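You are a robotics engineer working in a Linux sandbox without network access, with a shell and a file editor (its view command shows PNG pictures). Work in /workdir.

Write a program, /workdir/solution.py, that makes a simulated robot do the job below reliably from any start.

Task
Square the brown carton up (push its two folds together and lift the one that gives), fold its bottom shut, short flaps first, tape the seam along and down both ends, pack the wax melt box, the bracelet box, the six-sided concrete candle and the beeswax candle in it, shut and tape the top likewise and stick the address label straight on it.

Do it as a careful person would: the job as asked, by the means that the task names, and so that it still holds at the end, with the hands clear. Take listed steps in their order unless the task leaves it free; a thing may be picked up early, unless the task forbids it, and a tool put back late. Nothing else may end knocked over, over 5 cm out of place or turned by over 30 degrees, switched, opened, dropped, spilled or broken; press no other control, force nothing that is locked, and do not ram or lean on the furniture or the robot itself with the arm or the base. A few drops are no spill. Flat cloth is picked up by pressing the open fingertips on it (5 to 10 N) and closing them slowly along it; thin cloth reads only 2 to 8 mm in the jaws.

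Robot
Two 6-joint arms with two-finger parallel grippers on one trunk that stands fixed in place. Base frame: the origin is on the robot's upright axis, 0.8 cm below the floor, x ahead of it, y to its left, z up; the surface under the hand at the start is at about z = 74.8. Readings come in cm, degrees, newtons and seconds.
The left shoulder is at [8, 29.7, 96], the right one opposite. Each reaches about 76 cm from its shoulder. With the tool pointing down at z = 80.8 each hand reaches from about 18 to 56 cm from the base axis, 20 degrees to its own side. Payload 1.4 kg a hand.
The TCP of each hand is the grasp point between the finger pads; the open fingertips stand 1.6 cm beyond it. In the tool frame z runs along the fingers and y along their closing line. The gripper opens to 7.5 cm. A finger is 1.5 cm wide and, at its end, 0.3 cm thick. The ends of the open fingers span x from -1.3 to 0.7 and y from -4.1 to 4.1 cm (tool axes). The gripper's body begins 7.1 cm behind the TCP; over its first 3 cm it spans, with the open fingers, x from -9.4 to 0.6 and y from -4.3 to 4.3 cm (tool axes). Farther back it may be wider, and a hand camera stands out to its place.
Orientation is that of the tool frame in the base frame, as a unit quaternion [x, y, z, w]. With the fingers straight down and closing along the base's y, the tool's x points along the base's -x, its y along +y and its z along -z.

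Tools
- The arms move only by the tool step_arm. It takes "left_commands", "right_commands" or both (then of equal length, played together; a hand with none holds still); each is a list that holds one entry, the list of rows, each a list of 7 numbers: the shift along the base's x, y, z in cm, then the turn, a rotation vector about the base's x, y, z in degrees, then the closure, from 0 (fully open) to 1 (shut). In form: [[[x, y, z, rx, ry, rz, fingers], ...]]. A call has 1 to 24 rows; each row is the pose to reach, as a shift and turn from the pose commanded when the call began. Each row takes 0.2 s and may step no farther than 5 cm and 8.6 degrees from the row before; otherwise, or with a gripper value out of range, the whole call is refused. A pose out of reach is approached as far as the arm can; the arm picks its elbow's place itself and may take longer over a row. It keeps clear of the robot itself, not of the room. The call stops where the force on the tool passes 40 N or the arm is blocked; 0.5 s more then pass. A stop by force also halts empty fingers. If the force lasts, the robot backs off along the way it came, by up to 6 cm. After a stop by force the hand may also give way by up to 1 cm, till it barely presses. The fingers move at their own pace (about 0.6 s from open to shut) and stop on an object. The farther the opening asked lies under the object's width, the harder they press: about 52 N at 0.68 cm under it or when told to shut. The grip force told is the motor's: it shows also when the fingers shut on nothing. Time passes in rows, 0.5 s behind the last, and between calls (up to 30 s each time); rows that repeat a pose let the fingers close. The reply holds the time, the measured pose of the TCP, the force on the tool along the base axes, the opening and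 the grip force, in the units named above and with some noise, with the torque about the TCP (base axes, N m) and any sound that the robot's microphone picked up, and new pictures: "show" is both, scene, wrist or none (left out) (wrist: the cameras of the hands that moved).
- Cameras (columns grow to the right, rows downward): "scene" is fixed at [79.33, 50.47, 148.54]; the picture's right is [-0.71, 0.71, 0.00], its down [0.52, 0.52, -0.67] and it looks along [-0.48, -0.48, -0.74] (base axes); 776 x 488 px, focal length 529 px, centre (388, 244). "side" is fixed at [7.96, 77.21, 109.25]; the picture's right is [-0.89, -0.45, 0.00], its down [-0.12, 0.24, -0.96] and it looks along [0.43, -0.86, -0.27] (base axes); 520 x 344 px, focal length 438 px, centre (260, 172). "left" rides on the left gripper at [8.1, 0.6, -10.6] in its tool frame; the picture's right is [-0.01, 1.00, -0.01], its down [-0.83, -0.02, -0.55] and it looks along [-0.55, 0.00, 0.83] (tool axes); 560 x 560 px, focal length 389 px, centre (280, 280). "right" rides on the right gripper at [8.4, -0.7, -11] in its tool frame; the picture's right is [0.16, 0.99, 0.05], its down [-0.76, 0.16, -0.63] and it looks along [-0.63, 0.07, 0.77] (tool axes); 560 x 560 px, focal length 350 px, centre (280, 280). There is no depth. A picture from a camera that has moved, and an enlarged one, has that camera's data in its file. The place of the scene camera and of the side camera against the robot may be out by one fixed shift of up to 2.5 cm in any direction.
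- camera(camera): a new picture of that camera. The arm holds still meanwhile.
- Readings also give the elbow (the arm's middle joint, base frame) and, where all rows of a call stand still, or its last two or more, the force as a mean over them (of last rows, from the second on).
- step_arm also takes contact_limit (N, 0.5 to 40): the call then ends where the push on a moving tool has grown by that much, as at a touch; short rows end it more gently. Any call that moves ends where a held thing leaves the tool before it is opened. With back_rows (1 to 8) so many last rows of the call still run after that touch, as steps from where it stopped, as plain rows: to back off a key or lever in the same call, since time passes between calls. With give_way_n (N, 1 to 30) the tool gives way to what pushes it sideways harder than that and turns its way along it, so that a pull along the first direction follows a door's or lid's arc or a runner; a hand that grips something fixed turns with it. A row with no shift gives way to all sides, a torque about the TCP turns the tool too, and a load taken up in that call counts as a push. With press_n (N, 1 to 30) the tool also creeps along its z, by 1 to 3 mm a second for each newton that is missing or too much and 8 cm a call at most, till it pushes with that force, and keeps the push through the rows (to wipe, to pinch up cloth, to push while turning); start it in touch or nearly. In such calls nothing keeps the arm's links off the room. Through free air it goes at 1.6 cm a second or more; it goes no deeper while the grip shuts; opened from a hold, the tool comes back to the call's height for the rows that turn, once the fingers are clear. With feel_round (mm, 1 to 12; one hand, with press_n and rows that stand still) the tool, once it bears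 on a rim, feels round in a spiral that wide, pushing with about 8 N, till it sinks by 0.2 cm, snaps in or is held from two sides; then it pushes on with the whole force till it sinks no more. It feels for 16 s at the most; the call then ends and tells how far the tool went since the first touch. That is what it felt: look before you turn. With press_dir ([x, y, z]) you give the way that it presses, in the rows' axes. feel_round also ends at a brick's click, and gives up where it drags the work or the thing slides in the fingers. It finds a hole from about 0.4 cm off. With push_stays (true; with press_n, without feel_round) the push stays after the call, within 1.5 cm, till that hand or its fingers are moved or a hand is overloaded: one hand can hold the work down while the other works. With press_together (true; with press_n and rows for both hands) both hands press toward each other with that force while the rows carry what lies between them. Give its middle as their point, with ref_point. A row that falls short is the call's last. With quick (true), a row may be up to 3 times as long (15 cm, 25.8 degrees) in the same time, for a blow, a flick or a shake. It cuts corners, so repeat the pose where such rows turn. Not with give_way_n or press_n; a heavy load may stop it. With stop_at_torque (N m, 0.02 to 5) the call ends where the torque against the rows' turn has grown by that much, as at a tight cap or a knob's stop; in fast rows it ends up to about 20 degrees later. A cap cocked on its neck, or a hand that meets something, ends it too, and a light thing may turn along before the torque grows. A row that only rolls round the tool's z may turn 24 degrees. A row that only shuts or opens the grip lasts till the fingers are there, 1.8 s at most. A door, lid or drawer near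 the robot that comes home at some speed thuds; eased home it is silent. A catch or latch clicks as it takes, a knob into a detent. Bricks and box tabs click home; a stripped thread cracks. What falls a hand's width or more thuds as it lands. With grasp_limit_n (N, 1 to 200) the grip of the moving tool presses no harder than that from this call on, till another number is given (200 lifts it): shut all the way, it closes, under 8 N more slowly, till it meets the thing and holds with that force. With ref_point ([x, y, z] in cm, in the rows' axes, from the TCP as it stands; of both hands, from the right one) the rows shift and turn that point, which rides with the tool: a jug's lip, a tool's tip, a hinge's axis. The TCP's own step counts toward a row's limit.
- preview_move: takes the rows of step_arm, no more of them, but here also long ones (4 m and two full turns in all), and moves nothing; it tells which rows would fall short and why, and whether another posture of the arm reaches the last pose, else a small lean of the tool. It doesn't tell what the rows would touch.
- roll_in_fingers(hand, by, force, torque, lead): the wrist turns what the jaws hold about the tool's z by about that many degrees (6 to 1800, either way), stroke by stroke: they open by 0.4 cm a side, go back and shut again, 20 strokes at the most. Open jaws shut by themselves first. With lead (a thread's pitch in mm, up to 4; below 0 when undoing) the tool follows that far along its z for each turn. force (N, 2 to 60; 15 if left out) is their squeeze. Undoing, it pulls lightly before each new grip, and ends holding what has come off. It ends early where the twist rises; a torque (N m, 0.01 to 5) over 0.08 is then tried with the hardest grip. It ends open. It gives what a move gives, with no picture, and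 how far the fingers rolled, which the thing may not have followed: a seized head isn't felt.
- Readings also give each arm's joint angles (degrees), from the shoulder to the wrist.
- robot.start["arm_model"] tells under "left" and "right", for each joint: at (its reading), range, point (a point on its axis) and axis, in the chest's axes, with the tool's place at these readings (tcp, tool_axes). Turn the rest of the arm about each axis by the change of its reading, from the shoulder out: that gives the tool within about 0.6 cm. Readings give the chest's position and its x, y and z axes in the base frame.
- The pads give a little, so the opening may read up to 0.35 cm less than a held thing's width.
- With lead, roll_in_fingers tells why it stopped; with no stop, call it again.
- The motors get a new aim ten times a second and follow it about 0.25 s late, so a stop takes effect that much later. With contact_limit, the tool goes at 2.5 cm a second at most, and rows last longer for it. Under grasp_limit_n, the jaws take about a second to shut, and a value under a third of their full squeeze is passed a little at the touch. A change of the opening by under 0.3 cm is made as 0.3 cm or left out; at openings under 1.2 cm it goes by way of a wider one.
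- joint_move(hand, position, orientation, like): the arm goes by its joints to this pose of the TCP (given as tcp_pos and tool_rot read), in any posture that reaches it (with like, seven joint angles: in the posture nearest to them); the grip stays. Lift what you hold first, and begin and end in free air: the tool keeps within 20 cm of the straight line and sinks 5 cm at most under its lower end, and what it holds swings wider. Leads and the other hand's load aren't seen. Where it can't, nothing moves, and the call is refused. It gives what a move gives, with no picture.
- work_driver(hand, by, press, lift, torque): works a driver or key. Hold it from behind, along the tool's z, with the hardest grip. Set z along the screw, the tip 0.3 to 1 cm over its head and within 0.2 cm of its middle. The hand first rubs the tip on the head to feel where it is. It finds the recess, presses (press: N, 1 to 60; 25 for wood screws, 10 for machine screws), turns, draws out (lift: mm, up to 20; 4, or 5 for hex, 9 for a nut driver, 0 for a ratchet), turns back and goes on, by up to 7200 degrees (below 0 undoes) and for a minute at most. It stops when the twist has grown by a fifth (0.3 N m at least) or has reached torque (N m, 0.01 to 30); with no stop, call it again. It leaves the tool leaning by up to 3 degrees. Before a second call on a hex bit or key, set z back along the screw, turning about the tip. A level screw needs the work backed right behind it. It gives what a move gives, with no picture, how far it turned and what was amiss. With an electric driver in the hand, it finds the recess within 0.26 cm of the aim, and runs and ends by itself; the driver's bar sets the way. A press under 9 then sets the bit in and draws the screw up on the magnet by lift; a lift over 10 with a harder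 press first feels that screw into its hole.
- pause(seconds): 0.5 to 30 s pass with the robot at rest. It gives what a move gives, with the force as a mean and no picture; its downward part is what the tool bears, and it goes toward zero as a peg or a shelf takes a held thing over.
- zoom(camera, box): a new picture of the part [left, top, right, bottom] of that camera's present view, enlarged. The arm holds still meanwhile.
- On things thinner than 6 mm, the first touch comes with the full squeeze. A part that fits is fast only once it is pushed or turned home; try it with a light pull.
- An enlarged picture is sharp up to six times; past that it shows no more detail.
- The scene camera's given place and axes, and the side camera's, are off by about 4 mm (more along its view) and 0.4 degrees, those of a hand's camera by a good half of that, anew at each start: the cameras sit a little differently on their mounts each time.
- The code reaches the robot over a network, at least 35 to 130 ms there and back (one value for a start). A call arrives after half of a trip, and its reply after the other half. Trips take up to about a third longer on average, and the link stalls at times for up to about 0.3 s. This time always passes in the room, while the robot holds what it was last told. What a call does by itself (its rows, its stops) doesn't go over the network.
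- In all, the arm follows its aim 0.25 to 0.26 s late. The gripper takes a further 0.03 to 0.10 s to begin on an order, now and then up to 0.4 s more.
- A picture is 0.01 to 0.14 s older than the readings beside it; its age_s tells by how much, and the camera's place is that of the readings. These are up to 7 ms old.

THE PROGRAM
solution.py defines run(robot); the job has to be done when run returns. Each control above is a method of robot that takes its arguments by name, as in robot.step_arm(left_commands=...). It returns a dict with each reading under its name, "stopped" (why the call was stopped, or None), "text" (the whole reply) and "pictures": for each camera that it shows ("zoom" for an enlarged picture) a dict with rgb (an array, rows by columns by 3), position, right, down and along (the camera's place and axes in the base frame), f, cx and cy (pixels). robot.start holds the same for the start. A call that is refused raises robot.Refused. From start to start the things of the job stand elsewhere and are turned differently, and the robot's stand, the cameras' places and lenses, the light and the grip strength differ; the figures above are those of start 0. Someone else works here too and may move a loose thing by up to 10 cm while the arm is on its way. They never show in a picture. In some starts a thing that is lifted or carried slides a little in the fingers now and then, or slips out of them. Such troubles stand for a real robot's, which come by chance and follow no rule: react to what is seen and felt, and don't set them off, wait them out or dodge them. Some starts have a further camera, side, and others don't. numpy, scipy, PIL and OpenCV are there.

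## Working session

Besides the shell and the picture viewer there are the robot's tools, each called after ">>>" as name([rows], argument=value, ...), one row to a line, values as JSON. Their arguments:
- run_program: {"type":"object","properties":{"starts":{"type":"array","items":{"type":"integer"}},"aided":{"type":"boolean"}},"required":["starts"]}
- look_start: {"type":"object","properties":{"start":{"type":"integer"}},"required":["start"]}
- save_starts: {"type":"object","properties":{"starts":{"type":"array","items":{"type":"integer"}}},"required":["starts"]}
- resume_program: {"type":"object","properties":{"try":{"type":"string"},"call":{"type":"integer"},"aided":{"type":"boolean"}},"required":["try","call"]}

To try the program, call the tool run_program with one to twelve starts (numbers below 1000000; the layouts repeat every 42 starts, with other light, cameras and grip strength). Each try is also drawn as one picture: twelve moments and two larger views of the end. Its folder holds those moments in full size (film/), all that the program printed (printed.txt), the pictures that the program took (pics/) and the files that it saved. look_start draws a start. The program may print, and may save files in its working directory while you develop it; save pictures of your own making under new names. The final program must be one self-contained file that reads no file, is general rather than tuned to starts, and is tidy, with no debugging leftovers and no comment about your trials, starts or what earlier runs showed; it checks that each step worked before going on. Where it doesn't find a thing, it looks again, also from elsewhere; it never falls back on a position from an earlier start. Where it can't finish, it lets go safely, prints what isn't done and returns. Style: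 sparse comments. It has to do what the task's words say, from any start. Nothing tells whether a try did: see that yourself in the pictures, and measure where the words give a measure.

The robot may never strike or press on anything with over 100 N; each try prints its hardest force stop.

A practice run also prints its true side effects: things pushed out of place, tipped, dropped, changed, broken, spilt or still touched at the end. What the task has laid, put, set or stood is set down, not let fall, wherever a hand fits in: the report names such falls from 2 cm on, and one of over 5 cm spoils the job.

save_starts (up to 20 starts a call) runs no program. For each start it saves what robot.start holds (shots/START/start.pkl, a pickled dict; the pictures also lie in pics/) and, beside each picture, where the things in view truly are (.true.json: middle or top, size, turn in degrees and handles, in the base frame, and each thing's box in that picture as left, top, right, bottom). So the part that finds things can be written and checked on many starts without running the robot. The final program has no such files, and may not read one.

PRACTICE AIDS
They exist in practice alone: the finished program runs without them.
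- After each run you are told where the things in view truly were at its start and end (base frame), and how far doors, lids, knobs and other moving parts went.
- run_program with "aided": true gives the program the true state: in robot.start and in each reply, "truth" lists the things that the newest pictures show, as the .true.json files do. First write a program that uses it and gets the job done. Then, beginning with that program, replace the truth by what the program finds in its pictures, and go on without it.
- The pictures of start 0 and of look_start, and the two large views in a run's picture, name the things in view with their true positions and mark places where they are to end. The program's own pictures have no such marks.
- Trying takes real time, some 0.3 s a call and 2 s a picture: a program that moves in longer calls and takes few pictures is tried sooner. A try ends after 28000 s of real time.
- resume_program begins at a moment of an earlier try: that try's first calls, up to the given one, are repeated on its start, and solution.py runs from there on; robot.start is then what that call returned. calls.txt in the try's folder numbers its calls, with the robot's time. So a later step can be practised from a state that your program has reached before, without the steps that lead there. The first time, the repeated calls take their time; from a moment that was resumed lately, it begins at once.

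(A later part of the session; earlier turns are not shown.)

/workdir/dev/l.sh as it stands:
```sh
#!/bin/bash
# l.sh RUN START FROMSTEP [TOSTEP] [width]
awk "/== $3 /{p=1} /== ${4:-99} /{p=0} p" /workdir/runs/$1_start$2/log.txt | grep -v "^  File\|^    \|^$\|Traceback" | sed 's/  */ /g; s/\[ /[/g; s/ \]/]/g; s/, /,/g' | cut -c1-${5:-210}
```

```bash
cd /workdir && cat > dev/t.sh <<'E'
#!/bin/bash
/workdir/dev/l.sh $1 $2 $3 $4 300 | awk '/ roll:| tape:/{h=""; if($NF~/rip|snap/)h=$NF; for(i=1;i<=NF;i++){if($i~/^C\[/)c=$i" "$(i+1); if($i~/^T/)t=$i; if($i~/^m-?[0-9]/)m=$i; if($i~/^gap/)m=m" "$i}} / roller /{$2="";$3="";print $0,m,c,t,h} /STOP|Failed|watch|inhand/'
E
chmod +x dev/t.sh; dev/t.sh 062 4 6 7; ls runs/062_start4/film | tail -4
```

```text
229 464s inhand tape gun 0.59 [0.8 0.2 0.3 0.1 -2.6 0.5] ERR[0.3 0.6 0.6] -29
231   [14.1 -0.5 2.7] 43 true [12.9 -0.8 2.3] 43 0 90 f [1.4 1.4 -0.4] [1.7 7.1 -17.1] [-1.6 -2.1 -0.8] m3 C[45.4,4.3,86.2] y-147 T-,-,-,3 
232   [14.3 0.2 -1.3] 46 true [13.2 -0.4 -1.7] 46 -6 91 f [1.7 0.2 -1.2] [1.7 7.1 -17.1] [-1.6 -2.1 -0.8] m28 C[45.4,4.3,86.2] y-147 T-,-,-,3 
233   [14.2 -0.1 -2.4] 54 true [12.6 -0.7 -3.3] 56 -7 91 f [0.8 0.9 -2.3] [1.7 6.6 -17.3] [-1.6 -2. -0.8] m-13 C[45.4,4.3,86.2] y-147 T-,-,-,3 
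234   [12.4 0.1 -2.9] 55 true [11.9 -0.4 -2.8] 54 -6 92 f [-7.3 0.1 -1.3] [1.7 6.7 -17.2] [-1.6 -2.1 -0.8] m12 C[45.4,4.3,86.2] y-147 T-,-,-,3 
235   [12.3 -0. -1.] 55 true [11.8 -0.5 -0.9] 54 -7 91 f [-5.1 1.2 -2.] [1.4 7. -17.1] [-1.5 -2.1 -0.8] m3 C[45.4,4.3,86.2] y-147 T-,-,-,3 rip
236   [11.6 0.4 0.3] 52 true [11.2 -0.1 0.4] 51 -3 92 f [-5.8 0.5 -1.1] [1.5 7. -17.1] [-1.5 -2.1 -0.8] m8 gap2.3 C[45.4,4.3,86.2] y-147 T-,-,-,3 rip
237   [11.4 -0.1 1.] 48 true [10.8 -0.4 1.] 48 0 91 f [-4.4 0.8 -1.] [1.5 6.4 -17.4] [-1.5 -2. -0.8] m11 gap1.7 C[45.4,4.3,86.2] y-147 T-,-,-,3 
238   [11.3 -0.2 1.] 44 true [10.6 -0.3 1.] 44 2 91 f [-5.6 -1.8 -2.6] [0.7 6.9 -16.9] [-1.3 -2. -0.8] m15 gap0.7 C[45.4,4.3,86.2] y-147 T-,-,-,3 
239   [6.9 -1.2 0.8] 44 true [6.5 -1.3 1.] 43 0 90 f [-5.1 -0.5 -3.4] [1.2 10.8 -15.8] [-1.6 -2.1 -0.8] m18 gap0.3 C[45.4,4.2,86.2] y-147 T-,-,-,3 rip
241   [-3.4 0.1 0.6] 41 true [-3.8 0. 1.] 40 3 92 f [-3.1 -1.4 -5.] [-0.5 7.2 -7.3] [-1.1 5.5 0.1] m19 gap2.2 C[45.4,4.3,86.2] y-147 T-,-,2,- rip,rip,rip
242   [-9.5 -0.1 0.7] 27 true [-10.1 -0.3 0.9] 26 1 91 f [-3.9 -1. -4.3] [-0.4 6.7 -7.5] [-1.1 5.5 0.1] m12 C[45.4,4.3,86.2] y-147 T-,-,2,- rip,rip
244   [-12.4 0.1 -1.2] 30 true [-13.3 0.4 -1.5] 30 2 89 f [1. 1. -1.6] [0.2 1.3 -12.2] [-0.4 6.4 -0.7] m7 C[45.5,4.1,86.2] y-147 T-,-,0,- 
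245   [-13. 0. -0.1] 27 true [-13.8 0.3 -0.4] 26 2 89 f [-1.8 0.1 2.6] [0.2 1.3 -12.2] [-0.4 6.4 -0.7] m0 C[45.5,4.1,86.2] y-147 T-,-,0,- 
246   [-12.4 -0.1 -0.6] 25 true [-13.2 0.1 -1.] 25 2 89 f [3.1 2.2 -1.] [0.2 1.3 -12.2] [-0.4 6.4 -0.7] m5 C[45.5,4.1,86.2] y-147 T-,-,0,- 
247   [-11.5 -0.4 -0.4] 23 true [-12.5 -0.3 -1.] 24 1 89 f [6.5 1.4 -1.2] [0.2 1.2 -12.2] [-0.4 6.3 -0.7] m7 C[45.5,4.1,86.2] y-147 T-,-,0,- rip
248   [-11.5 -0.6 -2.2] 24 true [-12.4 -0.3 -2.7] 24 1 89 f [8. 2.2 -1.5] [0.2 1.2 -12.2] [-0.4 6.3 -0.7] m6 C[45.5,4.1,86.2] y-147 T-,-,0,- rip
249   [-11.5 -0.6 -5.] 24 true [-12.4 -0.3 -5.6] 24 1 89 f [10.9 3.2 -4.4] [0.3 1.3 -12.2] [-0.4 6.3 -0.7] m7 C[45.5,4.0,86.2] y-147 T-,-,0,- rip
250   [-11. -0.7 -4.8] 37 true [-12.6 -0.2 -5.7] 40 1 89 f [5.4 0.7 -0.5] [0.2 1.4 -12.1] [-0.4 6.2 -0.7] m14 C[45.6,4.0,86.2] y-147 T-,-,-1,- 
251   [-10.9 -0.8 -4.8] 47 true [-12.5 -0.3 -5.4] 49 1 90 f [7.4 2.4 -3.9] [0.2 1.6 -12.] [-0.4 6.2 -0.7] m19 C[45.7,3.9,86.2] y-147 T-,-,-1,- snap
252   [-11.2 -0.7 -4.8] 55 true [-13. -0.2 -5.2] 58 2 90 f [6. 2.3 -4.3] [0.2 1.6 -12.] [-0.4 6.2 -0.7] m14 C[45.7,3.9,86.2] y-147 T-,-,-1,- 
253   [-14.8 -0.5 -5.5] 55 true [-16. -0. -5.8] 56 2 90 f [-0.5 0.5 1.] [0.2 1.6 -12.] [-0.4 6.2 -0.7] m5 C[45.7,3.9,86.2] y-147 T-,-,-1,- 
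254 520s roll:1721 !!STOP right hand out of reach,approached as far as the arm can: row 3 (row 3: joint 4 at its end (1 is at the shoulder); short by 0.6 cm and 0.0 degrees) R[26.2 -15.3 106.8] F[1 1 -7] w2.18 m-16 C[45.7,3.9,86.2] y-147 t90 w89/91 B91,93,90,90 T-,-,-1,- 
<run_path>.Failed: right hand out of reach,approached as far as the arm can: row 3 (row 3: joint 4 at its end (1 is at the shoulder); short by 0.6 cm and 0.0 degrees)
08_267s.png
09_354s.png
10_440s.png
11_520s.png
```

```bash
cd /workdir && python3 - <<'E'
import cv2,numpy as np
a=[cv2.imread(f'runs/062_start{s}/film.png')[600:1000,0:640] for s in (4,9)]
import glob
f=[sorted(glob.glob(f'runs/062_start{s}/film/*'))[-1] for s in (4,9)]; print(f)
b=[cv2.resize(cv2.imread(x)[20:260,330:600],None,fx=2.3,fy=2.3,interpolation=cv2.INTER_CUBIC) for x in f]
cv2.imwrite('/tmp/a.png',(255*(np.hstack(b)/255.)**.6).astype(np.uint8))
E
```

```text
['runs/062_start4/film/11_520s.png', 'runs/062_start9/film/11_493s.png']
```

View /tmp/a.png

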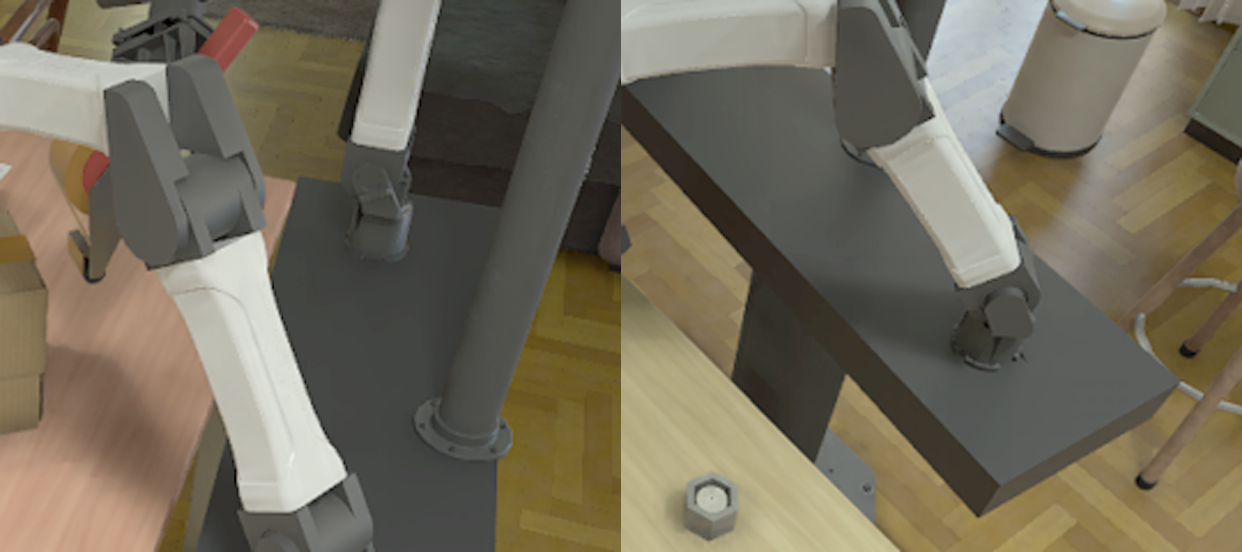

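```bash
cd /workdir && cat dev/e21.py | head -50; echo ------; cat dev/e18.py; echo -----; cat dev/e19.py
```

```text
def upright(b):
    C=b.truth['brown carton inside']; c=A(C['top']); c[2]=b.zt
    u=A(cs(C['yaw']),sn(C['yaw']),0); u*=-np.sign(u@A(1,1,0)); return c,u,np.cross(Z,u)
def run(robot):
    b=resume(robot,'050',146); b.zt=74.8; rim=11
    b.pic('scene'); print(b.truth['brown carton inside']); box_state(b)
    c,u,a=upright(b)
    b.go(left=(b.cmd['left'][0]+Z*8+Y*8,None,None)); jm(b,'right',flap_pose(c+7.7*a+(rim+9)*Z,u,80,.2))
    move_box(b,A(41,-1,b.zt),-Y,rim); b.go(right=(b.cmd['right'][0]+Z*3,None,1)); b.pic('scene')
    c,u,a=upright(b); print(c,u)
    def P(h,f,F,rho,k=.36,side=1):
        R=frame(-Z+a*.3+SG[h]*u*k,Y); n=SG[h]*u; m=side*(n*cs(f)-Z*sn(f))
        return push(h,c-10.5*n-1.5*a+(rim-.35)*Z+rho*(n*sn(f)+Z*cs(f))-.5*m+.4*R[:,0],R,F*m,1)
    for h in HS: jm(b,h,P(h,12,0,10,0,-1))
    for L in ([(15,0,5.5),(0,0,5.5)],[(-20,2,5.5),(-45,4,5.3)],[(-70,5,5),(-95,6,4.5)],[(-110,7,4.3)]):
        b.go(**{h:[P(h,*x,0,-1) for x in L] for h in HS},v=.7,hold=2); box_state(b,L[-1][0])
    both(b,'a',c+Z*rim,22)
    b.go(**{h:[P(h,-80,0,4.5,0,-1),P(h,-40,0,6,0,-1),P(h,-30,0,10,0,-1),P(h,-65,0,11.5),P(h,-85,0,10)] for h in HS},v=1.5,hold=2); box_state(b,'spread')
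    b.call('pause',seconds=30); box_state(b,'later'); both(b,'b',c+Z*rim,22); c,u,a=upright(b)
    for L in ([(-75,0,8.5,.7),(-60,1,6.5,.7)],[(-40,2,5.5,.6)],[(0,3,5.5),(20,3,5.5),(45,4,5.3)],[(70,5,5),(90,6,4.5)],[(108,7,4.3)]):
        b.go(**{h:[P(h,*x) for x in L] for h in HS},v=.7,hold=2); box_state(b,L[-1][0])
    for T in (1,1,1,2,4):
        for k in range(T): b.call('pause',seconds=20)
        box_state(b,f'held {T}'); b.go(**{h:[P(h,90,2,4.3),P(h,55,0,4.5)] for h in HS},v=.7,hold=4); box_state(b,'free')
        b.go(**{h:[P(h,90,5,4.3),P(h,108,6,4.3)] for h in HS},v=.7)
    b.go(**{h:[P(h,90,2,4.3),P(h,55,0,4.5)] for h in HS},v=.7,hold=4); b.call('pause',seconds=30); box_state(b,'later')
------
def run(robot):
    b=resume(robot,'046',129); b.zt=74.8
    b.rep('start')
    L=A(43.3,-48.4,82.3); d=A(cs(-15),sn(-15),0); n=np.cross(Z,d)
    def pose(L,d,back,g,lean=12,dz=0):
        n=np.cross(Z,d); e=rot(Z,35)@d; z=e*cs(lean)-Z*sn(lean)
        return (*chk('right',L-d*5.6-n*2.6-back*e+dz*Z,frame(z,Z)),g)
    def lab(tag,P):
        both(b,tag,P,13); t=b.truth['address label']; print(b.n,tag,t['centre'],t['yaw'],t['tilt'],t['foot_top_z']); b.rep(tag,['right'])
    jm(b,'right',pose(L,d,3,.75,30,12),pose(L,d,3.5,.75,14,2))
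    p,R,g=pose(L,d,3.5,.75); servo(b,{'right':(p+1.6*R[:,2],R,g)}); lab('a',L-4*d)
    p,R,g=pose(L,d,0,.75); servo(b,{'right':(p+1.6*R[:,2],R,g)},v=1); lab('b',L-4*d); b.pic('right','r1')
    b.go(right=(None,None,1),grasp_limit_n=20); lab('c',L-4*d)
    b.go(right=pose(L,d,1,1,dz=2),v=.5,hold=2); lab('d',L-4*d)
    b.go(right=pose(L,d,3,1,dz=8),v=1,hold=2); lab('e',L-4*d+5*Z); b.pic('right','r2')
-----
def run(robot):
    b=resume(robot,'052',162); b.zt=74.8
    d=A(cs(32),sn(32),0); n=np.cross(Z,d); L=A(44.3,-.7,93.2)-3*n
    def pose(back,g,lean=12,dz=0):
        e=rot(Z,35)@d; z=e*cs(12)-Z*sn(12); R=rot(n,lean-12)@rot(d,7)@frame(z,Z)
        return (*chk('right',L-d*5.6-n*2.0-back*d+dz*Z,R),g)
    def lab(tag,P=L):
        both(b,tag,P,13); t=b.truth['address label']; print(b.n,tag,(A(d,n,Z)@(t['centre']-L)).round(1),t['yaw']+90,t['tilt'],t['foot_top_z']); b.rep(tag)
    RL=thr(35,-38,-38)
    P=lambda s,z,F=0,t=0: push('left',L+s*d+z*Z+t*n,RL,-F*Z,1)
    jm(b,'left',P(3,5)); b.go(left=[P(3,1),P(3,0),P(3,0,8)],v=.7,hold=2); lab('a')
    b.go(left=[P(3,2),P(0,2),P(0,0),P(0,0,12)],right=[pose(-.3,.85,18,2.5)]*4,v=.7,hold=2); lab('b')
    b.go(right=pose(1.5,.85,18,2.2),v=.6,hold=3); lab('c')
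    b.go(right=pose(4,.85,18,2.2),v=.6,hold=3); lab('d')
    b.go(right=pose(8,.85,28,4),v=1,hold=3); lab('e')
    b.go(left=[P(0,2),P(-4,2),P(-4,0),P(-4,0,10)],v=.7,hold=2)
    b.go(left=[P(-4,2),P(-4,6,0,10)],v=1.5,hold=2); lab('f')
```

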